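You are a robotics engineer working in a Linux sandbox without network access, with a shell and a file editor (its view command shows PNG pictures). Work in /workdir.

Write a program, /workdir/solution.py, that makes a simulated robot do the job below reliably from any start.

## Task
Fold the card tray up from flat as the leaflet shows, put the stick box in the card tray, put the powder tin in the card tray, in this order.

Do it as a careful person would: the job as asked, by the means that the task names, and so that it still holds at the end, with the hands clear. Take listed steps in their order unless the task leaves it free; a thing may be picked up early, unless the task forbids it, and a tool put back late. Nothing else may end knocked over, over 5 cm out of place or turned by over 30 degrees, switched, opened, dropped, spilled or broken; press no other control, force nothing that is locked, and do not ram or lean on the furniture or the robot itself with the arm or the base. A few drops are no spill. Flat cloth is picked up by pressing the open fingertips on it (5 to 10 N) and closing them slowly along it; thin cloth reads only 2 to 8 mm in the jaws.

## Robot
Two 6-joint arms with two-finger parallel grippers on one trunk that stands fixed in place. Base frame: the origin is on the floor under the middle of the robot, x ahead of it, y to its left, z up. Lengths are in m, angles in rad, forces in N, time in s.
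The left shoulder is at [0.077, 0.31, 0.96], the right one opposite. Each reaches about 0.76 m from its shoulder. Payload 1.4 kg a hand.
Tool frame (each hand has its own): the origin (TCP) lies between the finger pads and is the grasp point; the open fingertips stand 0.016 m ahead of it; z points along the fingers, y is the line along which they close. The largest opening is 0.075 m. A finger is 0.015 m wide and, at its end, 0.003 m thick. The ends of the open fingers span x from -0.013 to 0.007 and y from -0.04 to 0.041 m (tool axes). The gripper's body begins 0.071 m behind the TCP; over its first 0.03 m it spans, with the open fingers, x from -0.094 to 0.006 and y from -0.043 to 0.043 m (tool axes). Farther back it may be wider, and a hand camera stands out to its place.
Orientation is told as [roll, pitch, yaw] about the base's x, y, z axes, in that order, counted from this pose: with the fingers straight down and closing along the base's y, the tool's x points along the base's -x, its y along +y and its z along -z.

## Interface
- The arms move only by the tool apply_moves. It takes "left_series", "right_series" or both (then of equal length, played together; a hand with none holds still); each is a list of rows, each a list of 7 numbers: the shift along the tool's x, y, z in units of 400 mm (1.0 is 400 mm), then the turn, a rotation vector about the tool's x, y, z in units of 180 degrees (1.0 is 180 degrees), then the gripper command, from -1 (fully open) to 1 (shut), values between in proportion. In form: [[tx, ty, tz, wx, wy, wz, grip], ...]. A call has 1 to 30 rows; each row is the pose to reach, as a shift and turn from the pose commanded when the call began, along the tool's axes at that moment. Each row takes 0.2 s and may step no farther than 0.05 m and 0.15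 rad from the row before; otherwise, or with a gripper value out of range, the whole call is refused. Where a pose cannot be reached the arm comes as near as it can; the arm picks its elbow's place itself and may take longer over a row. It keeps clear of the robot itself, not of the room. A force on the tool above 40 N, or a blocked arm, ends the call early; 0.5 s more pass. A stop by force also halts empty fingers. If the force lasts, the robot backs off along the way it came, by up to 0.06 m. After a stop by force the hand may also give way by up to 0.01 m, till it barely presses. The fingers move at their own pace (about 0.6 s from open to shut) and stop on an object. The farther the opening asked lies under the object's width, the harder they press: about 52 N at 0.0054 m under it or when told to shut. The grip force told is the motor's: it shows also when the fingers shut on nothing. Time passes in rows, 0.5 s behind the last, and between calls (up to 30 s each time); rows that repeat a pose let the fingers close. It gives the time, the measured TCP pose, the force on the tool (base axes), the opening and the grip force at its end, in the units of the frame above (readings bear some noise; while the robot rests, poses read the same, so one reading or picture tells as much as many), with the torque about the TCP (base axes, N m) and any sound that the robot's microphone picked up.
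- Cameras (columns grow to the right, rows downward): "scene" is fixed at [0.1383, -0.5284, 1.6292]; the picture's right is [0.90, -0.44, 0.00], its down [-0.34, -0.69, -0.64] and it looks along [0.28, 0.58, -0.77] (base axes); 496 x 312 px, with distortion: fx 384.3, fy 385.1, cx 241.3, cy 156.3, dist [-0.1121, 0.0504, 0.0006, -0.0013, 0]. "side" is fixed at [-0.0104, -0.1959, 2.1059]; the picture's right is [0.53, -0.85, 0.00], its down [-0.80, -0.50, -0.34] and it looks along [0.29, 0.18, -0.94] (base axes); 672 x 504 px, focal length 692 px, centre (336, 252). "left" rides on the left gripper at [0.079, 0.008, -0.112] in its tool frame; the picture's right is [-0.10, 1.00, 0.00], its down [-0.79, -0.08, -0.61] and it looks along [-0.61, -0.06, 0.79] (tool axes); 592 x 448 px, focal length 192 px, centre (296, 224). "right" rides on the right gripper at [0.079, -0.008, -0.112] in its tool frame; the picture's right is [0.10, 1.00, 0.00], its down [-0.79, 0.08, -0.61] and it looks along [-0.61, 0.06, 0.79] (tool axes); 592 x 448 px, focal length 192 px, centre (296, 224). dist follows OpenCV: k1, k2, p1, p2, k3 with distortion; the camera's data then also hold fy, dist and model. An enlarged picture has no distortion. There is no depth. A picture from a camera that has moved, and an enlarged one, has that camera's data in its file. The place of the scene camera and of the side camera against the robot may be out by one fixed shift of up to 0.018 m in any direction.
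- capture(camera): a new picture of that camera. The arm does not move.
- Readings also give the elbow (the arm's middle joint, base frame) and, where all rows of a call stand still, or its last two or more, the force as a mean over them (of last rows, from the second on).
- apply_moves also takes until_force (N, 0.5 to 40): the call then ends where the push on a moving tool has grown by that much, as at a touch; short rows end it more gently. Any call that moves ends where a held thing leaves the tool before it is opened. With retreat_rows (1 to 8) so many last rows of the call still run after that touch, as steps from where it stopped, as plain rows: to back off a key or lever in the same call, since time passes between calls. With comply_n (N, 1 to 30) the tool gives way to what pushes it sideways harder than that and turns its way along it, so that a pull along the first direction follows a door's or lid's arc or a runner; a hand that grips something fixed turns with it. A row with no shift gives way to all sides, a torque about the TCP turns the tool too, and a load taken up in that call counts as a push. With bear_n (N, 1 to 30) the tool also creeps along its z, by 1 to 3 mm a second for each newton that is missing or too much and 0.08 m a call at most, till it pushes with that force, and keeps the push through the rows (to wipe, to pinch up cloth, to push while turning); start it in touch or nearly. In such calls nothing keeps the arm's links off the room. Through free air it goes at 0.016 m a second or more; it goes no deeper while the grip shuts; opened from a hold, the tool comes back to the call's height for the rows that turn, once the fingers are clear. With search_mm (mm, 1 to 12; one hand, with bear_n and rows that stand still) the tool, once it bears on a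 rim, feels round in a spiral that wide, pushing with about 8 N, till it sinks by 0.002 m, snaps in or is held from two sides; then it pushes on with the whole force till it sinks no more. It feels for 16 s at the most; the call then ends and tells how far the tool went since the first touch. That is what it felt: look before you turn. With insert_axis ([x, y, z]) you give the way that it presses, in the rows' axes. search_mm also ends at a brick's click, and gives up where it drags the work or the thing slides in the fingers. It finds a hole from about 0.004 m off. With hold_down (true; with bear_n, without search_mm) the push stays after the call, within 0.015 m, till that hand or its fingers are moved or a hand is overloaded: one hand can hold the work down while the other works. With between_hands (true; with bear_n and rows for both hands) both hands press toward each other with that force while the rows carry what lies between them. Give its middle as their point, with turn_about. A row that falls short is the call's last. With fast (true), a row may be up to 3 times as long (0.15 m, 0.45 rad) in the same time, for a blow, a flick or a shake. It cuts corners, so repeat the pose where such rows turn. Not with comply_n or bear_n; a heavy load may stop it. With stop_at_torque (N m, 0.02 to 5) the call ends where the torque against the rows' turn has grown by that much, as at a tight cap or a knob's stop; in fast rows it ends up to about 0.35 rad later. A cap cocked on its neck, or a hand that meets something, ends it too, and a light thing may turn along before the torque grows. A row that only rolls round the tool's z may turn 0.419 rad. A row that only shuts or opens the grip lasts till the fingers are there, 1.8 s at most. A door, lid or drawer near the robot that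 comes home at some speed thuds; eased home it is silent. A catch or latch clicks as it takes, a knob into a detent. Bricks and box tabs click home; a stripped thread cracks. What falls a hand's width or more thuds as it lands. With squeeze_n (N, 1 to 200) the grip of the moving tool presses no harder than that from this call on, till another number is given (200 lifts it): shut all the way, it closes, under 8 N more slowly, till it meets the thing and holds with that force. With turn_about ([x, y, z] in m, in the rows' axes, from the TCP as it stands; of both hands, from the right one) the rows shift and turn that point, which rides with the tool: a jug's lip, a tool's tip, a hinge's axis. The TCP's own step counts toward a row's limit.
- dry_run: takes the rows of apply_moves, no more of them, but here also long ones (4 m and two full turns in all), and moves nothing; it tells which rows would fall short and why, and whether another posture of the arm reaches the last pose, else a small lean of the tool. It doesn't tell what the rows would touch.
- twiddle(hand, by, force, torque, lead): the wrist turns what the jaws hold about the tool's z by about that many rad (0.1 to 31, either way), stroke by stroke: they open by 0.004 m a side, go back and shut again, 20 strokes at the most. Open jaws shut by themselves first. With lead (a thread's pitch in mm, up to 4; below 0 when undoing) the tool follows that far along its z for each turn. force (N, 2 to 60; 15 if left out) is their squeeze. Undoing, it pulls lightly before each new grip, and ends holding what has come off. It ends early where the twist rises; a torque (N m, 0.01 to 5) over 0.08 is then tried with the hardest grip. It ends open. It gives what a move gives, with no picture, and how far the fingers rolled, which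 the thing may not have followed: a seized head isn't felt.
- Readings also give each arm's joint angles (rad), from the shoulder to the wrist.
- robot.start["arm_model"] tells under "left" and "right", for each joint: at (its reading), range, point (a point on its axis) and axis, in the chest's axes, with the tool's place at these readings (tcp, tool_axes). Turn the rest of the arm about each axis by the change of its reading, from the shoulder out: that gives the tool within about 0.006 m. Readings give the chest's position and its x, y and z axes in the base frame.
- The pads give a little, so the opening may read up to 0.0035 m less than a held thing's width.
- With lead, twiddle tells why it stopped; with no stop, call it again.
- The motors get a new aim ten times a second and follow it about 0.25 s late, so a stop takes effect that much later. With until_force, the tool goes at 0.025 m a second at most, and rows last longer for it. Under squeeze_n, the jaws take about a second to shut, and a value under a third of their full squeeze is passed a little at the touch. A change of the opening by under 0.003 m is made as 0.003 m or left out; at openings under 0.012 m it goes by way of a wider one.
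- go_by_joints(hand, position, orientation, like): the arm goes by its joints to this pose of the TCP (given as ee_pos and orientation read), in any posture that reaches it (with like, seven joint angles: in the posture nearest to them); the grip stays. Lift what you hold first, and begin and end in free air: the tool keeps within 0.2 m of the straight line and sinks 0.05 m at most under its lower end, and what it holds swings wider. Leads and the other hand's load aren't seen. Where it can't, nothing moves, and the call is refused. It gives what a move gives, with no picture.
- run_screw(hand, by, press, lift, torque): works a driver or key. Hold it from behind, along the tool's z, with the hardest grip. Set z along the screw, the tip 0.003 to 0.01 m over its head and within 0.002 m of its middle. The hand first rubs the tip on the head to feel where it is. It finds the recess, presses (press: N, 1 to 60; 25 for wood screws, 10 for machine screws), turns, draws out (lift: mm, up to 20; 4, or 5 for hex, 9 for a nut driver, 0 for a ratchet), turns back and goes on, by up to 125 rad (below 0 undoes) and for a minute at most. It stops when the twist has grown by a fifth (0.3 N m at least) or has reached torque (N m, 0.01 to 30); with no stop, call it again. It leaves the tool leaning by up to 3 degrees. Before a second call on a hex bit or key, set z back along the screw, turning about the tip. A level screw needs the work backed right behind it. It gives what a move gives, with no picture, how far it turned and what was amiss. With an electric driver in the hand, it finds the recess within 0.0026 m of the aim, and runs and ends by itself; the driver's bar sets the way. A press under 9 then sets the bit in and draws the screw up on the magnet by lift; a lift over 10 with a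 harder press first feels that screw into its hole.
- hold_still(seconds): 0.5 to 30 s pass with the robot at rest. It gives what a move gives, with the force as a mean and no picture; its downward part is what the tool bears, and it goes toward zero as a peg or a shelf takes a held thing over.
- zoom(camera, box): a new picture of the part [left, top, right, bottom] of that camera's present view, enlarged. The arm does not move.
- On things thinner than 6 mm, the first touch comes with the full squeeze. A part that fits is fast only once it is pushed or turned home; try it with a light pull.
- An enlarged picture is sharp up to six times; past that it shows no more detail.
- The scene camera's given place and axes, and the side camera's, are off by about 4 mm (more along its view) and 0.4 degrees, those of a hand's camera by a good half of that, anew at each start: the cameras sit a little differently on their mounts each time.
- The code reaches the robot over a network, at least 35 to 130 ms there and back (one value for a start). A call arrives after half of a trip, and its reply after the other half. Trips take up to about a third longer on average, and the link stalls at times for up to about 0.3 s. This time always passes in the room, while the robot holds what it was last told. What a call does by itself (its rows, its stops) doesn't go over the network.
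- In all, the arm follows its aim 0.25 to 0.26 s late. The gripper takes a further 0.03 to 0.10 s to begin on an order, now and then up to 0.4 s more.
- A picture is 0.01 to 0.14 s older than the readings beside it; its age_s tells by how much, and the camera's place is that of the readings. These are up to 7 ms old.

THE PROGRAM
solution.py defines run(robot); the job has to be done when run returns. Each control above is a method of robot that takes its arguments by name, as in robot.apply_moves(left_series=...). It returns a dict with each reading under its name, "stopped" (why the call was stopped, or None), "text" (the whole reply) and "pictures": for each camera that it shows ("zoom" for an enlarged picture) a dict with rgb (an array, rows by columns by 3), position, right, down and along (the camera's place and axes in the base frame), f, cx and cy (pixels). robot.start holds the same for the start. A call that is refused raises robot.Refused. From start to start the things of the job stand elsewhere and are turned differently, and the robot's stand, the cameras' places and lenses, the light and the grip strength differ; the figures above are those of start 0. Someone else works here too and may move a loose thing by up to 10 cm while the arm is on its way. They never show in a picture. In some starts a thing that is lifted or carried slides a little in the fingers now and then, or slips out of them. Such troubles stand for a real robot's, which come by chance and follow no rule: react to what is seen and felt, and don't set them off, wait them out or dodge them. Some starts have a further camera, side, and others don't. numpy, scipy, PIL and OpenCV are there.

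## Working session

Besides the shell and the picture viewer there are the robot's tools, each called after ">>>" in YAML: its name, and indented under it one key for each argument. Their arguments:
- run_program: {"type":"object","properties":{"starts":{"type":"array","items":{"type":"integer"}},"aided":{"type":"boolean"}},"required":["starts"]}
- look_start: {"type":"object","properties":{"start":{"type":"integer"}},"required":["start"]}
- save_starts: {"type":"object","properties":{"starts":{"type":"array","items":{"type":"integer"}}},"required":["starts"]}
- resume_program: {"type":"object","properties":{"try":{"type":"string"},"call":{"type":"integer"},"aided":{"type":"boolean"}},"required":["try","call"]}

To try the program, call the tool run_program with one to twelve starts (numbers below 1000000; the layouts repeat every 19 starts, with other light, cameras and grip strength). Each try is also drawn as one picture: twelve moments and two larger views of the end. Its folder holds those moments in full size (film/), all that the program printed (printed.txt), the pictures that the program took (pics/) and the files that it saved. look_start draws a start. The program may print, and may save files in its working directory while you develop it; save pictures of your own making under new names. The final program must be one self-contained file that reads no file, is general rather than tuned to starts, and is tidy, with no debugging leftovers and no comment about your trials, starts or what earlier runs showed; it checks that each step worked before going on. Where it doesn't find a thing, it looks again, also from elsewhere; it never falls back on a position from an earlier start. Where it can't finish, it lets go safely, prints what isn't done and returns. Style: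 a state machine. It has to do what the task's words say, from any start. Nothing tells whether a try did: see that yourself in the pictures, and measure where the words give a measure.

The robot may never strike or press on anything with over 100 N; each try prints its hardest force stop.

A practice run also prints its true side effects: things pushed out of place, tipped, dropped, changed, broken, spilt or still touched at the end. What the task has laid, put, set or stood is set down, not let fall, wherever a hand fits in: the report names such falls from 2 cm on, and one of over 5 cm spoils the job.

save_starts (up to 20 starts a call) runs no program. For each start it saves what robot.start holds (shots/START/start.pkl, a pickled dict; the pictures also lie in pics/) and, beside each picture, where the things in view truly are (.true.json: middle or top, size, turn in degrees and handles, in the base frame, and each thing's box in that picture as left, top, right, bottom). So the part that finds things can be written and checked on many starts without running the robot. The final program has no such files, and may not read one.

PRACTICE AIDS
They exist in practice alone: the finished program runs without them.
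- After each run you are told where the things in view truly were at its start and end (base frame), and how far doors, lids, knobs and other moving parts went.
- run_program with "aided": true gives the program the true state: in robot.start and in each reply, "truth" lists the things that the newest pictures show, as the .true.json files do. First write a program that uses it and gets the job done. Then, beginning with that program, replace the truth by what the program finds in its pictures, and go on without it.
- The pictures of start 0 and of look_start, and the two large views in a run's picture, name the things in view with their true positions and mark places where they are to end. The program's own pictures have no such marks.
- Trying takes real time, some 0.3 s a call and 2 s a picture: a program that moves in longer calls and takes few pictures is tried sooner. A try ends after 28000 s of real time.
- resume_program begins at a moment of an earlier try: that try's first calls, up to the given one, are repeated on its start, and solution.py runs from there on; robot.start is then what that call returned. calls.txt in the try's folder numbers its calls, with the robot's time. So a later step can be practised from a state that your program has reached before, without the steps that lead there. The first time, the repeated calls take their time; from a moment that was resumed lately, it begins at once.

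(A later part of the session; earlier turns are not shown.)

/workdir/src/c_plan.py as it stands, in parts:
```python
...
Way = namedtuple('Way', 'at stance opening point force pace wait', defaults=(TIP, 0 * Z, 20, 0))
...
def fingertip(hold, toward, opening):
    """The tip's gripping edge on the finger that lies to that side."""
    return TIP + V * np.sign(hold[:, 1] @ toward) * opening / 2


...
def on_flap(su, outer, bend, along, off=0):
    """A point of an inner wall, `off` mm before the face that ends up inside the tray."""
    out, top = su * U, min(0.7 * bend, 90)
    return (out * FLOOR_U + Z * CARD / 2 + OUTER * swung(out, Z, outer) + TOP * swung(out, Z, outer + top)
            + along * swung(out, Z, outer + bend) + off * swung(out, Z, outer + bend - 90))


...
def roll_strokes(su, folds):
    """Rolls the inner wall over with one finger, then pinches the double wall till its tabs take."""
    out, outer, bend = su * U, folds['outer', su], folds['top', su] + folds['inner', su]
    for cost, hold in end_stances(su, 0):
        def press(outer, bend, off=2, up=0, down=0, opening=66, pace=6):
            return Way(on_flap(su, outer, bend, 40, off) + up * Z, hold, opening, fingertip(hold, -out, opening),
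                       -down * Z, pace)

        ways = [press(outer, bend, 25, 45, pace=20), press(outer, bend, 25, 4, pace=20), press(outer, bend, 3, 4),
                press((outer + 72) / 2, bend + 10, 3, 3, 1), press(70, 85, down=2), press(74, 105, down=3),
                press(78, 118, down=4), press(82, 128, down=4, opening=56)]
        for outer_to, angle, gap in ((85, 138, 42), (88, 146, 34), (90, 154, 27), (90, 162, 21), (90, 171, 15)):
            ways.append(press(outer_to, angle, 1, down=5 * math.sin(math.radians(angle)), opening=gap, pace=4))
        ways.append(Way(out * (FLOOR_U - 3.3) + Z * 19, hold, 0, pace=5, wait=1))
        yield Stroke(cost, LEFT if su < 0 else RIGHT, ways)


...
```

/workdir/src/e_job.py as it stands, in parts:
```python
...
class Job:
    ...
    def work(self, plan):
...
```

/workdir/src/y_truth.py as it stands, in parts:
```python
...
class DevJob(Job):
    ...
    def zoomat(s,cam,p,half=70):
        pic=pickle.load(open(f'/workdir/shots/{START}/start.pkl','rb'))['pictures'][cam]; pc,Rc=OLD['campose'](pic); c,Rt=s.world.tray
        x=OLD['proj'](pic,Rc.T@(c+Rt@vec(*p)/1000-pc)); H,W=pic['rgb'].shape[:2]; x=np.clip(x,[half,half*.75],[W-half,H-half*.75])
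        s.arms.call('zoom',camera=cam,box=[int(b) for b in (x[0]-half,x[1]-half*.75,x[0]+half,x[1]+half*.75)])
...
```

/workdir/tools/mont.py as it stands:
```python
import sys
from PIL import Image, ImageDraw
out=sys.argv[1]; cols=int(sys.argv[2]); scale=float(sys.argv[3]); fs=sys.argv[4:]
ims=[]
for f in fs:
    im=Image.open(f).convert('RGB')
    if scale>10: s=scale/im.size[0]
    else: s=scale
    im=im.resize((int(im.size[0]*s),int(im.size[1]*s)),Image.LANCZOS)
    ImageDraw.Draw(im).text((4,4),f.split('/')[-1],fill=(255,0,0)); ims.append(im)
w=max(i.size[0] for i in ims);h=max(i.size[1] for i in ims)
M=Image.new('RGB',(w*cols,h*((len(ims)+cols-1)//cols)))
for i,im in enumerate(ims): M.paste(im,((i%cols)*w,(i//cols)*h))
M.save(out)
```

```bash
cd /workdir && cat src/e_job.py src/y_truth.py dev/e9.py; cat tools/mk.sh tools/last.sh
```

```text
# ---------------------------------------------------------------------------------- the job

class Job:
    def __init__(self, robot):
        self.arms, self.world = Arms(robot), World()
        self.error = dict.fromkeys(HANDS, NO_ERROR)
        self.pinning = None

    def goal(self, hand, way):
        return goal_of(self.world.tray, way, self.error[hand])

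    def move(self, hand, ways, **options):
        arms, rows = self.arms, []
        for way in ways:
            rows += arms.line(rows[-1] if rows else arms.goal[hand], self.goal(hand, way), way.pace)
            if way.wait or way is ways[-1]:
                arms.play(hand, rows, **options)
                rows = []
            if way.wait:
                arms.call('hold_still', seconds=way.wait)

    def parking(self, hand):
        return Goal(vec(0.26, -0.36 * END[hand], 0.94), DOWN, OPEN)

    def travel(self, hand, goal):
        """Through free air, by the joints: straight there if that is clear, else higher or by the parking place."""
        arms, world = self.arms, self.world
        start, other = arms.goal[hand], arms.goal[OTHER[hand]]
        standing = arm_balls(OTHER[hand], joints(OTHER[hand], other.pos, other.rot), other.opening)
        raised = [g._replace(pos=g.pos + 0.04 * Z) for g in (start, goal)]
        park = self.parking(hand)
        routes = []
        for via in ([], raised, [park], [raised[0], park, raised[1]]):
            knots = [joints(hand, g.pos, g.rot) for g in (start, *via, goal)]
            q = np.vstack([np.linspace(a, b, math.ceil(np.linalg.norm(b - a) / 0.07) + 2)[1:]
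                           for a, b in zip(knots, knots[1:])])
            balls = arm_balls(hand, q, goal.opening)
            room = np.minimum(world.room(q, balls, world.tray, False), 1000 * arm_gap(balls, standing))
            routes.append((room.min(), q))
            if room.min() >= min(room[0], room[-1], ROOMY) - 2:
                break
        q = max(routes, key=lambda route: route[0])[1]
        arms.play(hand, [Goal(pos, rot, goal.opening) for pos, rot in zip(*limbs(hand, q)[2:])])

    def unpin(self):
        if self.pinning:
            (hand, way), self.pinning = self.pinning, None
            light = way._replace(force=0 * Z)
            if way.at[2] > 20:
                self.move(hand, [light, light._replace(opening=50, wait=0.5)])
                light = light._replace(opening=50)
            self.move(hand, [light._replace(at=way.at + 3 * Z), light._replace(at=way.at * vec(1, 1, 0) + 85 * Z)])
            self.travel(hand, self.parking(hand))

    def pin(self, hand, way):
        if self.pinning and self.pinning[0] == hand and all(map(np.allclose, self.pinning[1][:4], way[:4])):
            self.move(hand, [way])
            return
        self.unpin()
        self.travel(OTHER[hand], self.parking(OTHER[hand]))
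        light = way._replace(force=0 * Z, opening=50 if way.at[2] > 20 else way.opening)
        self.travel(hand, self.goal(hand, light._replace(at=way.at * vec(1, 1, 0) + 85 * Z)))
        self.look(hand)
        if way.at[2] > 20:
            self.move(hand, [light, light._replace(opening=0, wait=0.5), way])
        else:
            self.move(hand, [light._replace(at=way.at + 12 * Z), light._replace(pace=2), way])
        self.pinning = hand, way

    def work(self, plan):
        if plan.pin:
            self.pin(OTHER[plan.hand], plan.pin)
        else:
            self.unpin()
            self.travel(OTHER[plan.hand], self.parking(OTHER[plan.hand]))
        self.travel(plan.hand, self.goal(plan.hand, plan.ways[0]))
        self.look(plan.hand)
        self.move(plan.hand, plan.ways[1:2])
        self.look(plan.hand)
        self.move(plan.hand, plan.ways[2:])
        return plan

    def lower(self, plan, sv):
        """Lays the floor back on the table by the gripped wall, which folds that wall up."""
        self.unpin()
        grip, out = plan.ways[-1]._replace(force=0 * Z, wait=0), sv * V
        hinge = vec(grip.at[0], -sv * FLOOR_V, 20)
        ways = [grip._replace(at=hinge + 2 * FLOOR_V * swung(out, Z, angle)) for angle in (35, 20, 0)]
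        ways += [ways[-1]._replace(at=ways[-1].at + 18 * out + up * Z, opening=OPEN, pace=pace)
                 for up, pace in ((2, 4), (75, 20))]
        self.move(plan.hand, ways)

    def shift(self, hand, u, sv, target):
        self.unpin()
        hold = stance(90 + 90 * END[hand])
        grip = Way(vec(u, sv * FLOOR_V, 36), hold, 0)
        over = Way(vec(u, sv * (FLOOR_V + 14), 90), hold, OPEN)
        self.travel(hand, self.goal(hand, over))
        self.look(hand)
        self.move(hand, [over._replace(at=over.at - 54 * Z), grip._replace(pace=3, wait=0.5)])
        start = self.world.tray
        for k in np.linspace(0, 1, 9)[1:]:
            self.world.tray = Frame(start.pos + (target.pos - start.pos) * k, start.rot @ turn(rotvec(start.rot.T @ target.rot) * k))
            self.move(hand, [grip._replace(pace=10)])
        self.move(hand, [over._replace(at=over.at - 54 * Z, pace=4), over])


# ---- dev only: truth-based sight, logging, resume
import pickle, os, json, glob, copy
np.set_printoptions(precision=3, suppress=True, linewidth=160)
OLD={}
exec(open('/workdir/dev/lib0.py').read()+open('/workdir/dev/vis0.py').read(),OLD)
def say(*a): open('out.txt','a').write(' '.join(str(x) for x in a).replace('array','').replace('np.float64','')+'\n')
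def plain(x):
    if isinstance(x,tuple) and hasattr(x,'_fields'): return ('NT',type(x).__name__,[plain(v) for v in x])
    if isinstance(x,dict): return {k:plain(v) for k,v in x.items()}
    if isinstance(x,(list,tuple)): return type(x)(plain(v) for v in x)
    return x
def rich(x):
    if isinstance(x,tuple) and len(x)==3 and isinstance(x[0],str) and x[0]=='NT': return globals()[x[1]](*[rich(v) for v in x[2]])
    if isinstance(x,dict): return {k:rich(v) for k,v in x.items()}
    if isinstance(x,(list,tuple)): return type(x)(rich(v) for v in x)
    return x
def true_folds(T):
    a={}; fl=-1 if T['card tray']['yaw']>0 else 1
    for n,t in T.items():
        if 'now' not in t or not n.startswith('card tray'): continue
        w=n.split()[2:]; su=fl*(1 if 'right' in w else -1); sv=fl*(1 if 'back' in w else -1)
        a[('ear',su,sv) if 'ear' in w else ('outer',su) if 'outer' in w else ('inner',su) if 'inner' in w else ('top',su) if 'top' in w else ('wall',sv)]=t['now']
    return a
def fold_text(a):
    d=lambda *k:'%d'%round(a[k]) if k in a else '?'
    return ('W %s %s'%(d('wall',-1),d('wall',1))+''.join(' %s e %s %s o %s %s %s'%('LR'[su>0],d('ear',su,-1),d('ear',su,1),d('outer',su),d('top',su),d('inner',su)) for su in (-1,1))).replace(' o 0 0 0','').replace(' L e 0 0 R',' R').replace(' R e 0 0','')
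class Spy:
    def __init__(s,robot): s.r=robot; s.start=robot.start; s.Refused=robot.Refused; s.n=0; s.log=[]; s.T=OLD['truth'](robot.start); s.job=None
    def __getattr__(s,name):
        def f(**k):
            if s.log: st=s.job.state(); old=s.log[-1].get('state',st); st['job']['pinning']=st['job']['pinning'] or old['job']['pinning']; s.log[-1]['state']=dict(st,arms=old['arms'])
            r=getattr(s.r,name)(**k); s.n+=1; s.T.update(OLD['truth'](r)); s.log.append(dict(n=s.n,name=name,r=r,T=dict(s.T)))
            for key in r:
                if 'sound' in key or 'heard' in key or 'micro' in key: say('SOUND',s.n,key,r[key])
            return r
        return f
_play=Arms.play
def play(self,hand,rows,**o):
    _play(self,hand,rows,**o); self.robot.log[-1]['state']=self.robot.job.state()
Arms.play=play
class DevJob(Job):
    slow=False
    def state(s): return plain(dict(job={k:v for k,v in vars(s).items() if k not in('arms','world','spy','each','truth')},arms={k:v for k,v in vars(s.arms).items() if k not in('robot','reading')},world=dict(vars(s.world))))
    def load(s,run,n):
        e=[e for e in pickle.load(open(f'/workdir/runs/{run}/log.pkl','rb')) if e['n']==n][0]; st=rich(e['state'])
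        vars(s).update(st['job']); vars(s.arms).update(st['arms']); vars(s.world).update(st['world']); s.spy.n=n; s.spy.T=e['T']
    def truth(s):
        T=s.spy.T; s.world.tray=Frame(*OLD['tray_truth'](T))
        if not s.fake or not s.spy.log: s.world.folds.update(true_folds(T))
        for n in ('stick box','powder tin','leaflet'):
            if n in T: s.world.things[n]=Block(vec(*T[n]['centre']),yawed(T[n]['yaw']),vec(*T[n]['size'])/2)
        if 'leaflet' in T:
            b=s.world.things['leaflet']; R=b.rot if b.rot[0,1]>0 else b.rot@yawed(180); s.world.things['leaflet']=Block(b.pos,R@turn(-U*math.atan2(b.half[1],b.half[2])),vec(.21,.003,.164))
    def look(s,h):
        r=s.arms.call('capture',camera=h); s.truth()
        if s.fake: return
        pic=r['pictures'][h]; p,Rh=s.arms.pose(h); pc,Rc=OLD['campose'](pic); c,Rt=s.world.tray
        tip=p+Rh@TIP/1000; dp,E=s.error[h]; Rc1=E@Rc; pc1=tip+dp+E@(pc-tip)
        R,t,n,res=OLD['fit'](pic,Rc1.T@Rt,Rc1.T@(c-pc1),{k:math.radians(v) for k,v in s.world.folds.items()},ranges=(20,12,6,3,3),draw=f'fit{s.spy.n:03d}.png')
        Rc2=Rt@R.T; E=Rc2@Rc.T; err=Frame(c-Rc2@t+E@(tip-pc)-tip,E)
        ok=n>=50 and np.linalg.norm(err.pos)<.018 and np.linalg.norm(rotvec(E))<.13
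        if ok: s.error[h]=err
        (n<80 or res>.3 or not ok) and say(s.spy.n,'look',h[0],n,'%.2f'%res,(err.pos*1000).round().astype(int),np.degrees(rotvec(E)).round(1),ok)
    def st(s,h,way):
        p,R=s.arms.pose(h); dp,E=s.error[h]; c,Rt=s.world.tray; c2,R2=OLD['tray_truth'](s.spy.T); I=lambda v:np.round(v).astype(int)
        d=I(Rt.T@(c2-c)*1000); yaw=math.degrees(rotvec(Rt.T@R2)[2]); tilt=s.spy.T['card tray']['tilt']
        say(s.spy.n,h[0],I(way.at),I(Rt.T@((p+dp-c)*1000+R@TIP+E@R@(way.point-TIP))-way.at),'F',I(Rt.T@s.arms.reading[h+'_force']),'w%.0f'%s.arms.opening(h),fold_text(true_folds(s.spy.T)),*(['MOVED',d,'%.1f'%yaw,tilt] if abs(d).max()>1 or abs(yaw)>1 or tilt>1 else []))
    def move(s,h,ways,**o):
        if s.slow and len(ways)>3:
            k=0
            for i in range(len(ways)):
                if i>=s.slow-1 or i==len(ways)-1: Job.move(s,h,ways[k:i+1],**o); s.st(h,ways[i]); k=i+1; s.each(h,i)
        else: Job.move(s,h,ways,**o)
    def each(s,h,i): pass
    def work(s,strokes,slow=0,pins=FLOOR_PINS,passing=()):
        strokes=list(strokes); s.truth(); p=s.world.plan(strokes,s.world.tray,pins,passing); s.slow=slow
        st=lambda w:(w.at.round().astype(int),round(heading(-w.stance[:,0])),np.degrees(-w.stance[:2,2]).round().astype(int))
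        say('PLAN %.0f'%p.score,p.hand,*st(p.ways[1]),*(['pin',*st(p.pin),p.pin.opening] if p.pin else []))
        Job.work(s,p); s.slow=0
        if not slow: s.st(p.hand,p.ways[-1])
        return p
    def zoomat(s,cam,p,half=70):
        pic=pickle.load(open(f'/workdir/shots/{START}/start.pkl','rb'))['pictures'][cam]; pc,Rc=OLD['campose'](pic); c,Rt=s.world.tray
        x=OLD['proj'](pic,Rc.T@(c+Rt@vec(*p)/1000-pc)); H,W=pic['rgb'].shape[:2]; x=np.clip(x,[half,half*.75],[W-half,H-half*.75])
        s.arms.call('zoom',camera=cam,box=[int(b) for b in (x[0]-half,x[1]-half*.75,x[0]+half,x[1]+half*.75)])
def run(robot):
    spy=Spy(robot); g=spy.job=DevJob(spy); g.spy=spy
    if STATE: g.load(*STATE)
    g.fake=type(robot).__name__=='Fake'; g.truth()
    if g.fake: robot.job=g
    try: exp(g)
    except Trouble as t: say('TROUBLE',spy.n,t)
    finally:
        if spy.log: spy.log[-1]['state']=g.state()
        if not g.fake: pickle.dump(spy.log,open('log.pkl','wb'))
def zoomtip(g,h,pt,half=24):
    s=-END[h]; P=pt/1000-[.079,.008*s,-.112]; x=np.array([[-.1*s,1,0],[-.79,-.08*s,-.61],[-.61,-.06*s,.79]])@P; x=x[:2]/x[2]*192+[296,224]
    g.arms.call('zoom',camera=h,box=[int(v) for v in (x[0]-half,x[1]-half*.75,x[0]+half,x[1]+half*.75)])
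STATE=('048_start16',212); START=16
def exp(g):
    f=g.world.folds
    g.work(raise_strokes(1,f),2)
    if g.fake: f['outer',1]=35
    g.truth()
    g.each=lambda h,i: i in (3,4,5,7,9,10) and g.zoomat('side',(90,0,40),70)
    g.work(roll_strokes(1,f),3)
    g.zoomat('side',(0,0,20),110); g.zoomat('scene',(0,0,20),80)
#!/bin/bash
cd /workdir; cat src/[a-y]_*.py dev/$1.py > solution.py; python3 tools/fake2.py
#!/bin/bash
cd /workdir; d=$(ls -d runs/* | tail -1); echo $d; sed 's/-0 /0 /g; s/ L e 0 0 o 0 0 0//; s/ R e 0 0 o 0 0 0//; s/  */ /g' $d/out.txt
rm -f /tmp/m.png; python3 tools/mont.py /tmp/m.png 4 490 $(ls $d/pics/*zoom.png 2>/dev/null | tail -${1:-8}) $(ls $d/fit*.png 2>/dev/null | tail -${2:-4}) 2>/dev/null
```

```bash
cd /workdir && cat dev/lib0.py dev/vis0.py tools/fake2.py tools/track.py tools/folds.py; tools/last.sh; ls shots/16 shots/16/pics; cat shots/16/pics/*scene*.true.json | head -80
```

```text
import math, pickle, os, time
import numpy as np
import cv2
from scipy.spatial.transform import Rotation as Rot

DOWN = np.diag([-1.0, 1.0, -1.0])
def rz(a): return Rot.from_rotvec([0,0,a]).as_matrix()
def rv(v): return Rot.from_rotvec(v).as_matrix()
def logr(R): return Rot.from_matrix(R).as_rotvec()
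def from_rpy(o): return Rot.from_euler('xyz', o).as_matrix() @ DOWN
def to_rpy(R): return Rot.from_matrix(R @ DOWN).as_euler('xyz')
rad=math.radians
np.set_printoptions(precision=4,suppress=True,linewidth=160)
A=np.array
def ik(h,p,R):
    w=A(p)-R@[.0445,0,.1679]-[.06,.3 if h=='left' else -.3,.96]; psi=math.atan2(w[1],w[0]); Q=rz(-psi)@R
    q5=math.asin(np.clip(Q[1,2],-1,1)); t=math.atan2(Q[0,2],Q[2,2])%(2*math.pi)
    r=math.hypot(*w[:2])-.02-.0706*math.sin(t); z=w[2]-.0706*math.cos(t); d=math.hypot(r,z)
    c=(d*d-.264**2-.2522**2)/(2*.264*.2522); e=math.acos(min(c,1))-max(0,c-1)*3
    q2=math.atan2(r,z)-math.atan2(.2522*math.sin(e),.264+.2522*math.cos(e)); q3=e+.2402
    return A([psi,q2,q3,t-q2-q3,q5,math.atan2(-Q[1,0],Q[1,1])])
def fk(h,q):
    Z=A([0,0,1.]); e=A([math.cos(q[0]),math.sin(q[0]),0]); n=np.cross(Z,e); d=lambda a:e*math.sin(a)+Z*math.cos(a)
    o=A([.06,.3 if h=='left' else -.3,.96]); a=o+.02*e; b=a+.264*d(q[1]); c=b+.2522*d(q[1]+q[2]-.2402); t=q[1]+q[2]+q[3]; w=c+.0706*d(t)
    x=d(t+math.pi/2); z=d(t)*math.cos(q[4])+n*math.sin(q[4]); R=np.stack([x,np.cross(z,x),z],1)@rz(-q[5]); p=w+R@[.0445,0,.1679]
    ax=A([Z,n,n,n,-x,-z]); return p,R,np.hstack([np.cross(ax,p-A([o,a,b,c,w,w])),ax]).T
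LO=A([-2.5,-1.536,.45,-1.536,-1.536,-2.059]); HI=A([2.5,2.059,3.054,1.536,1.536,2.059])
def margin(h,p,R):
    q=ik(h,p,R); return np.minimum(q-LO,HI-q).min()
KJ=A([80,80,80,10,10,10.]); FR=np.radians([.3,.85,.5,.6,.55,.55])
class Abort(Exception): pass
class Rig:
    def __init__(s, robot, state=None):
        s.r=robot; s.last=robot.start; s.log=[]; s.n=0
        s.cmd={}
        for h in ('left','right'):
            s.cmd[h]=(A(s.last[h+'_ee_pos']),from_rpy(s.last[h+'_orientation']),-1.0) if state is None else None
        if state is not None:
            L=pickle.load(open(f'/workdir/runs/{state[0]}/log.pkl','rb'))
            e=[e for e in L if e['n']<=state[1]][-1]
            s.cmd=dict(e['cmd']); s.n=state[1]
        s.goal={h:(*s.cmd[h],np.zeros(6)) for h in s.cmd}; s.rub={h:np.zeros(6) for h in s.cmd}
        if state is not None and 'goal' in e: s.goal=e['goal']; s.rub=e['rub']
    def call(s,name,tag='',**kw):
        s.n+=1
        r=getattr(s.r,name)(**kw)
        if 'left_ee_pos' in r: s.last=r
        s.log.append(dict(n=s.n,name=name,tag=tag,r=r,cmd=dict(s.cmd),goal=dict(s.goal),rub=dict(s.rub)))
        return r
    def save(s): pickle.dump(s.log,open('log.pkl','wb'))
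    def pose(s,h): return A(s.last[h+'_ee_pos']),from_rpy(s.last[h+'_orientation'])
    def path(s,h,way,step,turn=0.1):
        p,R,g,F=s.goal[h]; out=[]
        for w in way:
            p1=p if w[0] is None else A(w[0],float); R1=R if w[1] is None else w[1]; g1=g if w[2] is None else w[2]
            F1=w[3] if len(w)>3 else F if w[0] is None else np.zeros(6)
            d=logr(R.T@R1); n=max(1,int(math.ceil(max(np.linalg.norm(p1-p)/step,np.linalg.norm(d)/turn+np.linalg.norm((F1-F)[:3])/3))))
            for i in range(1,n+1): out.append((p+(p1-p)*i/n,R@rv(d*i/n),g1,F+(F1-F)*i/n))
            p,R,g,F=p1,R1,g1,F1
        return out
    def aim(s,h,w):
        q0=ik(h,*s.goal[h][:2]); q=ik(h,*w[:2]); s.goal[h]=w
        s.rub[h]=np.clip(s.rub[h]+(q-q0)/.004,-1,1)
        if margin(h,*w[:2])<0: return w[:3]
        p,R,_=fk(h,q+fk(h,q)[2].T@w[3]/KJ+s.rub[h]*FR); return p,R,w[2]
    def move(s,left=None,right=None,step=0.025,tag='',**kw):
        P={h:s.path(h,w,step) for h,w in (('left',left),('right',right)) if w}
        n=max(len(v) for v in P.values())
        for v in P.values(): v+= [v[-1]]*(n-len(v))
        for k in range(0,n,30):
            a={}
            for h,v in P.items():
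                p,R,g=s.cmd[h]; v=[s.aim(h,w) for w in v[k:k+30]]
                b=min(v,key=lambda w:margin(h,*w[:2]))
                if margin(h,*b[:2])<0: print('UNREACH',s.n+1,h,np.degrees(ik(h,*b[:2])).round())
                a[h+'_series']=[[*map(float,R.T@(q-p)/0.4),*map(float,logr(R.T@Q)/math.pi),float(gg)] for q,Q,gg in v]
                s.cmd[h]=v[-1]
            r=s.call('apply_moves',tag,**a,**kw)
            for key in r:
                if 'reach' in key or 'clear' in key or 'short' in key: print('NOTE',s.n,key[:5],r[key]); raise Abort()
            if r['stopped']:
                print('STOP',s.n,r['stopped']); raise Abort()
        return r
    def show(s,h,tag=''):
        p,R=s.pose(h); c=s.cmd[h]
        print(s.n,tag,h[0],'p',p,'err mm',np.round((p-c[0])*1000,1),'deg',np.round(np.degrees(logr(R@c[1].T)),1),'F',s.last[h+'_force'],'w',s.last[h+'_grip_width'])
    def cap(s,cam,tag=''): return s.call('capture',tag,camera=cam)
    def zoom(s,cam,box,tag=''): return s.call('zoom',tag,camera=cam,box=[int(b) for b in box])
def truth(r): return {t['name']:t for t in r.get('truth',[])}
def angles(r):
    T=truth(r); o=[]
    for n in sorted(T):
        if 'now' in T[n]: o.append(''.join(w[0] for w in n.split()[2:])+'=%.0f'%T[n]['now'])
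    t=T.get('card tray')
    return ' '.join(o)+(' | %s yaw %s tilt %s'%(t['centre'],t['yaw'],t['tilt']) if t else '')
TH=0.003
def _sym(pts): return [(a,b) for a,b in pts]+[(a,-b) for a,b in pts[::-1]]
def panels(ang):
    """ang: dict of hinge angles -> list of (name, corners Nx3 (mid-plane), normal)"""
    Z=A([0,0,1.0]); out=[]
    def add(n,o,a,b,pts): 
        pts=A(pts)/1000; out.append((n,o+pts[:,:1]*a+pts[:,1:]*b,np.cross(a,b)))
    U=A([1.0,0,0]);V=A([0,1.0,0]); O=Z*TH/2
    add('floor',O,U,V,_sym([(-108.3,66.4),(108.3,66.4)]))
    for sv in (1,-1):
        t=ang.get(('wall',sv),0); d=sv*V*math.cos(t)+Z*math.sin(t); n=-sv*V*math.sin(t)+Z*math.cos(t); o=O+sv*V*.0664
        add(('wall',sv),o,d,U,_sym([(0,106.2),(58.7,106.2)]))
        for su in (1,-1):
            e=ang.get(('ear',su,sv),0); a=su*U*math.cos(e)+n*math.sin(e)
            add(('ear',su,sv),o+su*U*.1048,a,d,[(0,3.9),(0,56.9),(38.8,54.2),(63.4,41.1),(63.4,7.6),(59.7,3.9)])
    for su in (1,-1):
        o=O+su*U*.1083; t=0
        for n,l,w0,w1 in (('outer',58.05,68,68),('top',6.7,64.3,64),('inner',57.25,64,61.3)):
            t+=ang.get((n,su),0); d=su*U*math.cos(t)+Z*math.sin(t)
            add((n,su),o,d,V,_sym([(0,w0),(l,w1)])); o=o+d*l/1000
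    return out
def proj(pic,Pc):
    z=np.maximum(Pc[...,2],1e-3); x=Pc[...,0]/z; y=Pc[...,1]/z
    if pic.get('dist') is not None:
        k1,k2,p1,p2,k3=pic['dist']; r=np.minimum(x*x+y*y,2.0); k=1+r*(k1+r*(k2+r*k3))
        x,y=x*k+2*p1*x*y+p2*(r+2*x*x),y*k+p1*(r+2*y*y)+2*p2*x*y
    return np.stack([x*pic['f']+pic['cx']-.5,y*pic.get('fy',pic['f'])+pic['cy']-.5],-1)
def campose(pic):
    R=np.stack([pic['right'],pic['down'],pic['along']],1); u,_,v=np.linalg.svd(R); return A(pic['position']),u@v
def samp(im,xy): return cv2.remap(im,xy[...,0].astype('f'),xy[...,1].astype('f'),cv2.INTER_LINEAR,borderMode=cv2.BORDER_REPLICATE)
def outline(pic,R,t,ang,sp=0.005):
    """silhouette samples: (panel idx, corner weights..)"""
    eye=-R.T@t; P=[];D=[];C=[];polys=[]
    for i,(n,c,nr) in enumerate(panels(ang)):
        c=c+nr*np.sign(nr@(eye-c[0]))*TH/2; polys.append((c,nr))
        for a,b in zip(c,np.roll(c,-1,0)):
            l=np.linalg.norm(b-a); k=int(l/sp)
            for j in range(k): P.append(a+(b-a)*(j+.5)/k); D.append((b-a)/l); C.append(c.mean(0))
    P=A(P);D=A(D);C=A(C)
    N=np.cross(D,P-eye); N/=np.linalg.norm(N,axis=1)[:,None]; N*=np.sign(((P-C)*N).sum(1))[:,None]
    Q=P+N*0.0035; hit=np.zeros(len(P),bool)
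    for c,nr in polys:
        s=np.cross(c-eye,np.roll(c,-1,0)-eye); s*=np.sign(s@(c.mean(0)-eye))[:,None]
        hit|=((Q-eye)@s.T>0).all(1)
    return P[~hit],N[~hit]
def cardness(pic):
    im=pic['rgb'].astype('f'); return im
def fit(pic,R,t,ang={},ranges=(30,20,12,6,3,3),draw=None):
    im=cv2.GaussianBlur(pic['rgb'].astype('f'),(0,0),0.7); H,W=im.shape[:2]
    for rg in ranges:
        P,N=outline(pic,R,t,ang); Pc=P@R.T+t; x=proj(pic,Pc)
        ok=(Pc[:,2]>0.03)&(x[:,0]>3)&(x[:,0]<W-4)&(x[:,1]>3)&(x[:,1]<H-4); P,N,Pc,x=P[ok],N[ok],Pc[ok],x[ok]
        Nc=N@R.T; n=Nc[:,:2]/np.linalg.norm(Nc[:,:2],axis=1)[:,None]
        s=np.arange(-rg-3,rg+3.01,.5); prof=samp(im,x[:,None]+s[None,:,None]*n[:,None])
        ch=np.log((prof[...,0]+12)/(prof[...,2]+12)); br=prof.mean(-1)
        step=ch[:,:-12]-ch[:,12:]; good=(np.minimum(br[:,:-12],br[:,12:])>0.5*np.median(br[:,:6]))&(step>0.12)
        k=np.median((prof[:,-1,0]+1)/(prof[:,-1,2]+1)); f=prof[...,0]-k*prof[...,2]
        gr=(f[:,4:-8]-f[:,8:-4])*good; j=gr.argmax(1); I=np.arange(len(j)); ok=(gr[I,j]>5)&(j>0)&(j<gr.shape[1]-1); j=np.clip(j,1,gr.shape[1]-2)
        a,b,c=gr[I,j-1],gr[I,j],gr[I,j+1]; d=s[6:-6][j]+.5*np.clip((a-c)/(2*(a-2*b+c)-1e-6),-.5,.5)
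        tgt=(x+d[:,None]*n)[ok];P=P[ok];n=n[ok]
        for it in range(8):
            Pc=P@R.T+t; x0=proj(pic,Pc); r=((tgt-x0)*n).sum(1)
            J=np.stack([((proj(pic,Pc+1e-5*e)-x0)*n).sum(1)/1e-5 for e in np.eye(3)],1); J=np.hstack([np.cross(Pc,J),J])
            sg=max(0.4,1.5*np.median(abs(r))); w=1/(1+(r/sg)**2)**2
            dx=np.linalg.solve(J.T@(J*w[:,None])+np.eye(6)*100,J.T@(w*r)); dR=rv(dx[:3]); R=dR@R; t=dR@t+dx[3:]
    if draw:
        o=cv2.resize(pic['rgb'][...,::-1],None,fx=2,fy=2)
        for p in proj(pic,outline(pic,R,t,ang)[0]@R.T+t): cv2.circle(o,tuple(int(v) for v in np.clip(p*2+1,-9999,9999)),1,(255,0,0),-1)
        for p,ww in zip(tgt,w): cv2.circle(o,tuple(int(v) for v in p*2+1),1,(0,255,0) if ww>.2 else (0,0,255),-1)
        cv2.imwrite(draw,o)
    return R,t,int((abs(r)<1).sum()),float(np.median(abs(r)))
def tray_truth(T):
    c=A(T['card tray']['centre'],float); c[2]=np.mean(T['card tray']['foot_top_z'])*.667+c[2]*.333-0.0015
    a=rad(T['card tray']['yaw'])
    if 'card tray right outer wall' in T and 'card tray left outer wall' in T:
        d=A(T['card tray right outer wall']['pivot'])-A(T['card tray left outer wall']['pivot']); a=math.atan2(d[1],d[0])
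    if math.sin(a)>0: a+=math.pi
    return c,rz(a)
import os,sys,json,glob,time
os.makedirs('/tmp/fake',exist_ok=True); os.chdir('/tmp/fake'); open('out.txt','w')
exec(open('/workdir/solution.py').read())
class Fake:
    class Refused(Exception): pass
    def __init__(s):
        s.start=pickle.load(open(f'/workdir/shots/{START}/start.pkl','rb'))
        s.start['truth']=[t for f in glob.glob(f'/workdir/shots/{START}/pics/*.true.json') for t in json.load(open(f))['things']]; s.rows=0
    def apply_moves(s,**k):
        r=dict(s.start,stopped=None,truth=[]); G=s.job.arms.goal
        for h in HANDS:
            r[h+'_ee_pos']=G[h].pos; r[h+'_orientation']=OLD['to_rpy'](G[h].rot); r[h+'_grip_width']=G[h].opening/1000
            if h+'_series' in k:
                a=np.vstack([np.zeros(7),k[h+'_series']]); s.rows+=len(a)-1; Q=Rotation.from_rotvec(a[:,3:6]*math.pi)
                if np.linalg.norm(np.diff(a[:,:3],axis=0),axis=1).max()*.4>.05 or (Q[:-1].inv()*Q[1:]).magnitude().max()>.15: print('STEP TOO LONG',s.job.spy.n+1)
        return r
    def __getattr__(s,n): return lambda **k: dict(stopped=None)
f=Fake(); t=time.time(); run(f); print('calls',f.job.spy.n,'rows',f.rows,'%.1f s'%(time.time()-t)); os.system('grep -E "PLAN|TROUBLE" out.txt')
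import sys,pickle,numpy as np
exec(open('/workdir/dev/lib0.py').read()+open('/workdir/dev/vis0.py').read())
L=pickle.load(open(f'/workdir/runs/{sys.argv[1]}/log.pkl','rb')); last=None
for e in L:
    c,R=tray_truth(e['T']); x=np.r_[c[:2]*1000,np.degrees(np.arctan2(R[1,0],R[0,0]))]
    if last is None or abs(x-last).max()>1.5:
        r=e['r']; print(e['n'],e['name'],x.round(1),*[(R.T@(A(r[h+'_ee_pos'])-c)*1000).round() for h in ('left','right') if h+'_ee_pos' in r])
        last=x
import sys
exec(open('/workdir/solution.py').read())
L=pickle.load(open(f'/workdir/runs/{sys.argv[1]}/log.pkl','rb')); last=None
a,b=(int(x) for x in sys.argv[2:4]) if len(sys.argv)>3 else (0,9999)
for e in L:
    t=fold_text(true_folds(e['T']))+' tilt %s'%e['T']['card tray']['tilt']
    if t!=last and a<=e['n']<=b: print(e['n'],e['name'][:5],t)
    last=t
runs/049_start16
PLAN 3 right [189 0 34] 90 [0 0] pin [-50 -20 2] 121 [ -7 -12] 0
217 look l 147 0.41 [ 3 -5 1] [ 0. -1.1 0.3] True
220 look r 118 0.42 [0 1 6] [ 1.3 1.8 -1.2] True
222 look r 102 0.54 [-3 2 7] [ 1.8 2. -1.3] True
225 r [147 0 66] [ 6 -3 1] F [ 7 -8 0] w2 W 82 79 L e 79 64 o 1 0 0 R e 79 79 o 27 11 74 MOVED [2 0 0] 0.3 0
227 r [116 0 88] [10 -3 4] F [ 7 -4 1] w2 W 81 79 L e 79 64 o 1 0 0 R e 82 81 o 59 8 47 MOVED [2 0 0] 0.2 0
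228 r [152 0 70] [ 6 -3 0] F [-3 5 -1] w2 W 81 79 L e 79 64 o 1 0 0 R e 79 79 o 30 8 61 MOVED [2 0 0] 0.2 0
230 r [152 0 70] [ 7 -3 0] F [ 0 -1 -1] w30 W 81 79 L e 79 64 o 1 0 0 R e 79 79 o 30 8 61 MOVED [2 0 0] 0.2 0
231 r [152 0 125] [ 2 0 -1] F [-2 2 -2] w30 W 81 79 L e 79 64 o 1 0 0 R e 79 79 o 30 8 61 MOVED [2 0 0] 0.2 0
PLAN 14 right [178 0 85] 90 [0 0] pin [-50 -20 2] 150 [0 0] 0
240 look r 132 0.34 [ 2 -2 4] [ 2.3 2.8 -0.9] True
242 look r 96 0.54 [-3 0 6] [ 1.7 2.1 -1.7] True
243 r [88 0 80] [ 3 -6 -6] F [ 5 -5 0] w66 W 81 79 L e 79 64 o 1 0 0 R e 79 79 o 30 8 67
244 r [79 0 64] [ 7 -4 -7] F [ 3 -3 3] w66 W 81 79 L e 79 64 o 1 0 0 R e 79 79 o 26 11 85
246 r [75 0 51] [10 -4 -8] F [2 1 5] w66 W 81 79 L e 79 64 o 1 0 0 R e 79 79 o 16 13 102
248 r [74 0 42] [14 -4 -8] F [ 4 -3 3] w56 W 81 79 L e 79 64 o 1 0 0 R e 79 79 o 14 16 124
250 r [77 0 33] [14 -5 -6] F [ 4 -4 3] w42 W 81 79 L e 79 64 o 1 0 0 R e 84 84 o 16 18 144
251 r [79 0 28] [11 -4 -5] F [ 3 -2 2] w34 W 81 79 L e 79 64 o 1 0 0 R e 85 85 o 17 18 152
253 r [83 0 24] [ 8 -3 -3] F [0 1 3] w27 W 81 79 L e 79 64 o 1 0 0 R e 84 84 o 18 18 154
254 r [88 0 22] [ 7 -1 -3] F [-1 1 2] w21 W 81 79 L e 79 64 o 1 0 0 R e 84 84 o 18 20 154
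256 r [94 0 20] [ 4 -1 -2] F [ 1 -2 2] w15 W 81 79 L e 79 64 o 1 0 0 R e 84 83 o 18 21 154
259 r [105 0 19] [-1 -1 -2] F [-5 3 1] w2 W 81 79 L e 79 64 o 1 0 0 R e 90 90 o 20 12 134
shots/16:
pics
start.pkl

shots/16/pics:
000_left.json
000_left.png
000_left.true.json
000_right.json
000_right.png
000_right.true.json
000_scene.json
000_scene.png
000_scene.true.json
000_side.json
000_side.png
000_side.true.json
{"time_s": 0.0, "things": [{"name": "card tray", "centre": [0.376, 0.059, 0.743], "size": [0.216, 0.133, 0.003], "yaw": -70.0, "tilt": 0, "foot_top_z": [0.742, 0.745], "box": [231, 162, 284, 213]}, {"name": "stick box", "centre": [0.294, 0.352, 0.753], "size": [0.105, 0.036, 0.022], "yaw": 146.0, "tilt": 0, "foot_top_z": [0.742, 0.764], "box": [249, 117, 276, 138]}, {"name": "card tray inside", "top": [0.379, 0.06, 0.745], "size": [0.172, 0.106], "yaw": -70.0}, {"name": "powder tin", "centre": [0.504, -0.207, 0.764], "size": [0.044, 0.044, 0.044], "yaw": -92.0, "tilt": 0, "foot_top_z": [0.742, 0.786], "box": [262, 251, 284, 280]}, {"name": "card tray left outer wall", "centre": [0.329, 0.189, 0.743], "moves": "turns", "axis": [0.94, 0.34, 0.0], "pivot": [0.339, 0.161, 0.743], "now": 0.0, "shut_open": [90.0, 0.0], "box": [234, 151, 279, 162]}, {"name": "card tray left wall top", "centre": [0.319, 0.219, 0.743], "moves": "turns", "axis": [0.94, 0.34, 0.0], "pivot": [0.32, 0.216, 0.743], "now": 0.0, "shut_open": [90.0, 0.0], "box": [236, 150, 276, 152]}, {"name": "card tray left inner wall", "centre": [0.308, 0.249, 0.743], "handles": [[0.301, 0.268, 0.743]], "moves": "turns", "axis": [0.94, 0.34, 0.0], "pivot": [0.318, 0.222, 0.743], "now": 0.0, "shut_open": [90.0, 0.0], "box": [236, 140, 276, 150]}, {"name": "card tray left back ear", "centre": [0.419, 0.217, 0.743],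 "handles": [[0.407, 0.239, 0.743]], "moves": "turns", "axis": [0.94, 0.34, 0.0], "pivot": [0.431, 0.19, 0.743], "now": 0.0, "shut_open": [90.0, 0.0], "box": [279, 151, 297, 163]}, {"name": "card tray left front ear", "centre": [0.242, 0.154, 0.743], "handles": [[0.237, 0.179, 0.743]], "moves": "turns", "axis": [0.94, 0.34, 0.0], "pivot": [0.25, 0.126, 0.743], "now": 0.0, "shut_open": [90.0, 0.0], "box": [216, 151, 234, 162]}, {"name": "card tray back wall", "centre": [0.466, 0.091, 0.743], "moves": "turns", "axis": [0.34, -0.94, 0.0], "pivot": [0.438, 0.081, 0.743], "now": 0.0, "shut_open": [90.0, 0.0], "box": [279, 163, 305, 213]}, {"name": "card tray front wall", "centre": [0.285, 0.027, 0.743], "moves": "turns", "axis": [-0.34, 0.94, 0.0], "pivot": [0.313, 0.037, 0.743], "now": 0.0, "shut_open": [90.0, 0.0], "box": [208, 162, 234, 211]}, {"name": "leaflet", "centre": [0.62, 0.127, 0.874], "size": [0.42, 0.193, 0.265], "yaw": -80.0, "tilt": 0, "foot_top_z": [0.742, 1.007], "box": [310, 73, 404, 256]}, {"name": "card tray right outer wall", "centre": [0.422, -0.071, 0.743], "moves": "turns", "axis": [-0.94, -0.34, 0.0], "pivot": [0.412, -0.043, 0.743], "now": 0.0, "shut_open": [90.0, 0.0], "box": [229, 212, 286, 230]}, {"name": "card tray right back ear", "centre": [0.51, -0.036, 0.743], "handles": [[0.514, -0.061, 0.743]], "moves": "turns", "axis": [-0.94, -0.34, 0.0], "pivot": [0.501, -0.008, 0.743], "now": 0.0, "shut_open": [90.0, 0.0], "box": [284, 212, 305, 230]}, {"name": "card tray right front ear", "centre": [0.332, -0.1, 0.743], "handles": [[0.344, -0.121, 0.743]], "moves": "turns", "axis": [-0.94, -0.34, 0.0], "pivot": [0.32, -0.072, 0.743], "now": 0.0, "shut_open": [90.0, 0.0], "box": [209, 210, 230, 229]}, {"name": "card tray right wall top", "centre": [0.433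, -0.101, 0.743], "moves": "turns", "axis": [-0.94, -0.34, 0.0], "pivot": [0.431, -0.098, 0.743], "now": 0.0, "shut_open": [90.0, 0.0], "box": [231, 228, 284, 231]}]}
```

View /tmp/m.png

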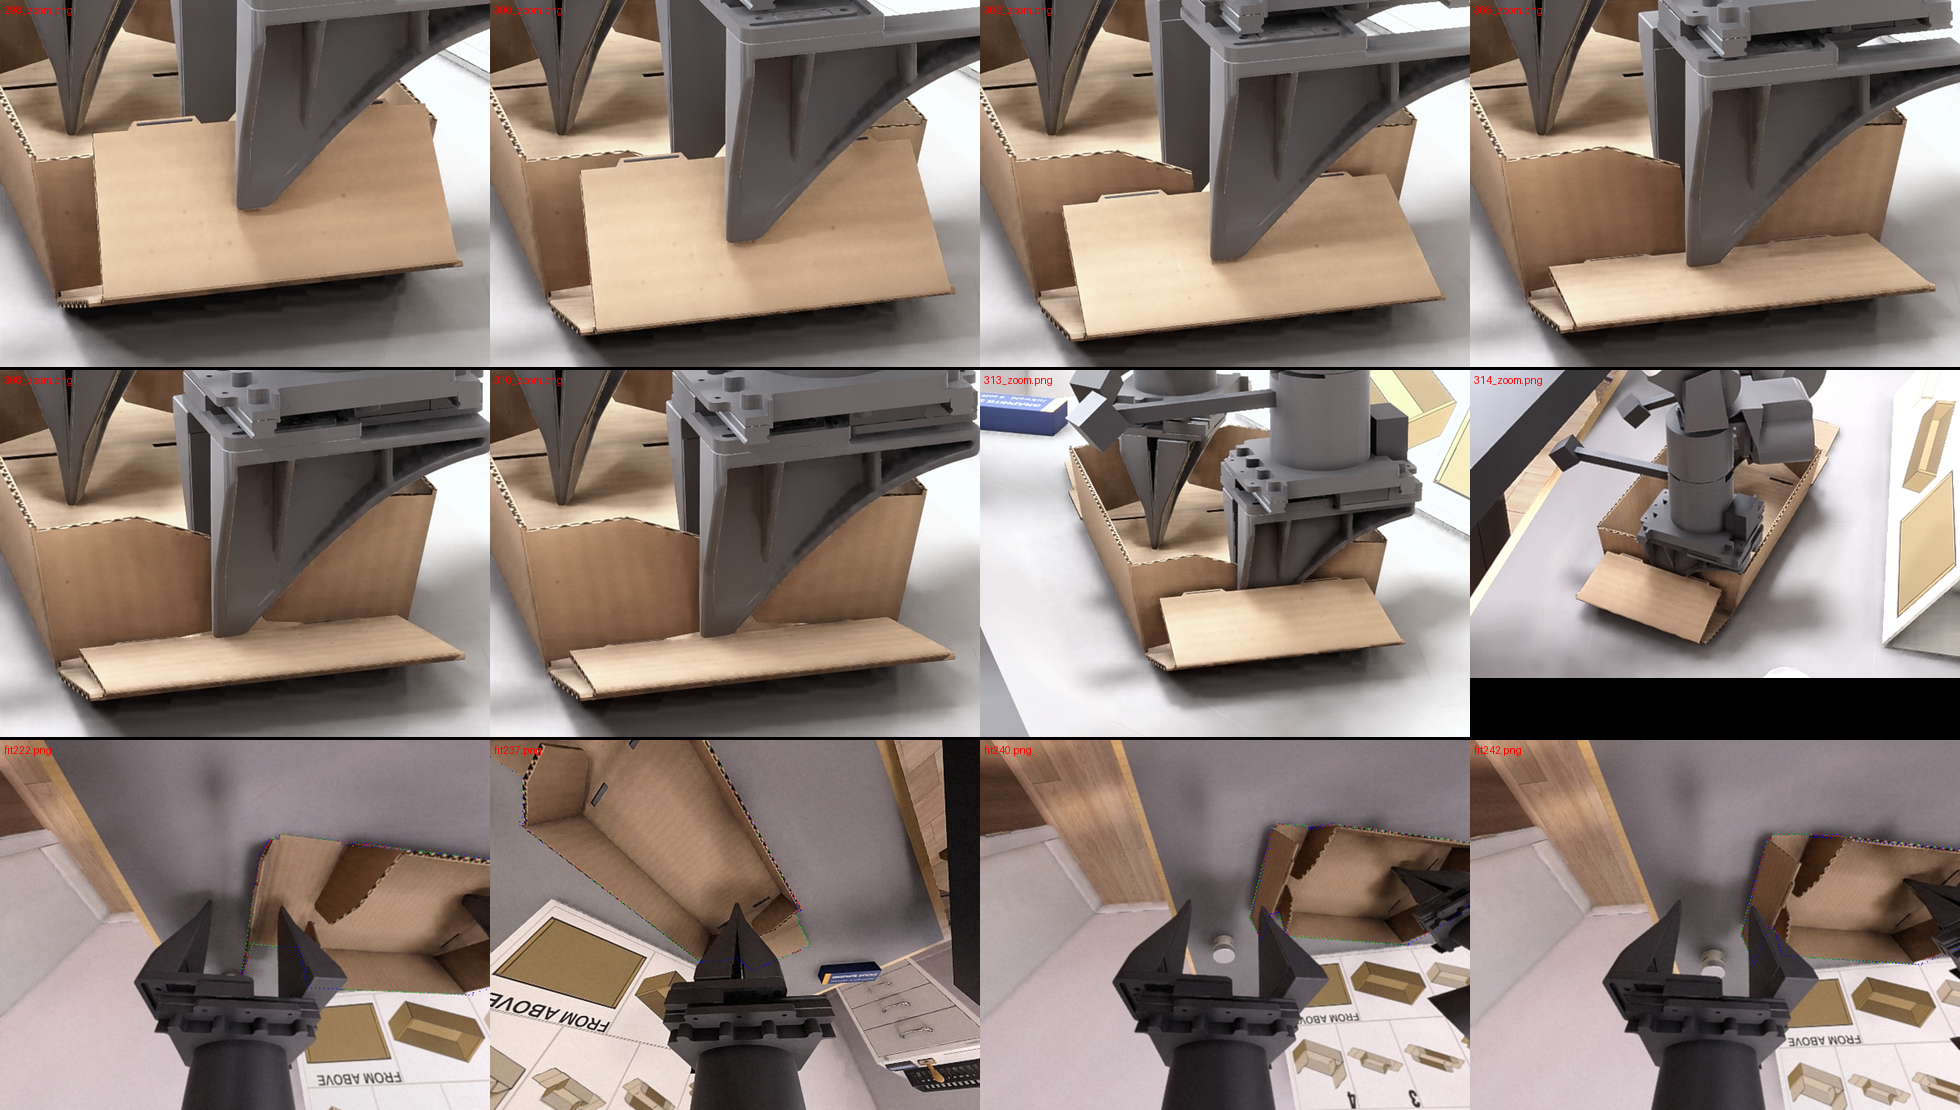

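```bash
cd /workdir && python3 - <<'E'
s=open('src/c_plan.py').read()
a=s.index("        def press(outer, bend, off=2"); b=s.index("        for outer_to, angle, gap in")
s=s[:a]+'''        def press(outer, bend, off=2, up=0, down=0, opening=66, pace=6, along=40):
            return Way(on_flap(su, outer, bend, along, off) + up * Z, hold, opening, fingertip(hold, -out, opening),
                       -down * Z, pace)

        ways = [press(outer, bend, 25, 50, pace=20, along=26), press(outer, bend, 25, -4, pace=20, along=26),
                press(outer, bend, 5, along=26), press((outer + 72) / 2, bend, 3, along=28),
                press(72, 75, down=1, along=33), press(80, 85, down=2, along=38), press(82, 100, down=3),
                press(82, 115, down=4), press(83, 128, down=4, opening=56)]
'''+s[b:]
open('src/c_plan.py','w').write(s)
E
cat > dev/e9.py <<'E'
STATE=('049_start16',231); START=16
def exp(g):
    f=g.world.folds
    g.each=lambda h,i: i in (1,3,5,7,9,11) and g.zoomat('side',(90,0,40),70)
    g.work(roll_strokes(1,f),1)
    g.zoomat('side',(0,0,20),110); g.zoomat('scene',(0,0,20),80)
E
tools/mk.sh e9
```

```text
PLAN 14 right [180   0  63] 90 [0 0] pin [-50 -20   2] 150 [0 0] 0
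calls 264 rows 162 1.1 s
```

>>> resume_program:
  try: "049_start16"
  call: 231
  aided: true

```text
start 16: the program ran to its end; ended at 653 s after 33 calls; force stops 0; side effects: card tray is still touched; card tray right front ear is still touched; card tray right back ear is still touched; card tray right inner is still touched; picture: runs/050_start16/film.png
truly, at the start (base frame, m): card tray middle [0.376, 0.059, 0.743], turned -70.0 degrees; stick box middle [0.294, 0.352, 0.753], turned 146.0 degrees; card tray inside top [0.379, 0.06, 0.745], turned -70.0 degrees; powder tin middle [0.504, -0.207, 0.764], turned -92.0 degrees; card tray left outer wall middle [0.329, 0.189, 0.743], turned to 0.0 degrees (shut 90.0, open 0.0); card tray left wall top middle [0.319, 0.219, 0.743], turned to 0.0 degrees (shut 90.0, open 0.0); card tray left inner wall middle [0.308, 0.249, 0.743], turned to 0.0 degrees (shut 90.0, open 0.0); card tray left back ear middle [0.419, 0.217, 0.743], turned to 0.0 degrees (shut 90.0, open 0.0); card tray left front ear middle [0.242, 0.154, 0.743], turned to 0.0 degrees (shut 90.0, open 0.0); card tray back wall middle [0.466, 0.091, 0.743], turned to 0.0 degrees (shut 90.0, open 0.0); card tray front wall middle [0.285, 0.027, 0.743], turned to 0.0 degrees (shut 90.0, open 0.0); leaflet middle [0.62, 0.127, 0.874], turned -80.0 degrees; card tray right outer wall middle [0.422, -0.071, 0.743], turned to 0.0 degrees (shut 90.0, open 0.0); card tray right back ear middle [0.51, -0.036, 0.743], turned to 0.0 degrees (shut 90.0, open 0.0); card tray right front ear middle [0.332, -0.1, 0.743], turned to 0.0 degrees (shut 90.0, open 0.0); card tray right wall top middle [0.433, -0.101, 0.743], turned to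 0.0 degrees (shut 90.0, open 0.0)
truly, at the end (base frame, m): card tray middle [0.362, 0.001, 0.743], turned -94.0 degrees; stick box middle [0.294, 0.352, 0.753], turned 146.0 degrees; card tray inside top [0.366, 0.001, 0.745], turned -94.0 degrees; powder tin middle [0.504, -0.207, 0.764], turned -92.0 degrees; card tray right front ear middle [0.313, -0.1, 0.775], turned to 90.0 degrees (shut 90.0, open 0.0); card tray right inner wall middle [0.352, -0.137, 0.772], turned to 139.8 degrees (shut 90.0, open 0.0); card tray right outer wall middle [0.352, -0.134, 0.754], turned to 22.2 degrees (shut 90.0, open 0.0); card tray right back ear middle [0.397, -0.106, 0.776], turned to 90.1 degrees (shut 90.0, open 0.0); card tray right wall top middle [0.35, -0.163, 0.767], turned to 12.8 degrees (shut 90.0, open 0.0); card tray front wall middle [0.291, 0.007, 0.772], turned to 80.8 degrees (shut 90.0, open 0.0); card tray left front ear middle [0.329, 0.115, 0.775], turned to 78.8 degrees (shut 90.0, open 0.0); card tray left outer wall middle [0.373, 0.139, 0.744], turned to 0.6 degrees (shut 90.0, open 0.0); card tray left back ear middle [0.417, 0.115, 0.776], turned to 64.2 degrees (shut 90.0, open 0.0); card tray back wall middle [0.434, -0.004, 0.772], turned to 79.2 degrees (shut 90.0, open 0.0); card tray left wall top middle [0.376, 0.171, 0.744], turned to 0.0 degrees (shut 90.0, open 0.0); card tray left inner wall middle [0.378, 0.203, 0.744], turned to 0.0 degrees (shut 90.0, open 0.0)
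truly, parts that move: card tray left outer wall turns from 90 (shut) to 0 (open) degrees: 0 at the start, 0 to 0.8 on the way, 0.6 at the end; card tray left wall top turns from 90 (shut) to 0 (open) degrees: 0 at the start, 0 to 0 on the way, 0 at the end; card tray left inner wall turns from 90 (shut) to 0 (open) degrees: 0 at the start, 0 to 0 on the way, 0 at the end; card tray left back ear turns from 90 (shut) to 0 (open) degrees: 0 at the start, 0 to 64.2 on the way, 64.2 at the end; card tray left front ear turns from 90 (shut) to 0 (open) degrees: 0 at the start, 0 to 78.8 on the way, 78.8 at the end; card tray back wall turns from 90 (shut) to 0 (open) degrees: 0 at the start, 0 to 79.2 on the way, 79.2 at the end; card tray front wall turns from 90 (shut) to 0 (open) degrees: 0 at the start, 0 to 81.7 on the way, 80.8 at the end; card tray right outer wall turns from 90 (shut) to 0 (open) degrees: 0 at the start, 0 to 58.9 on the way, 22.2 at the end
```

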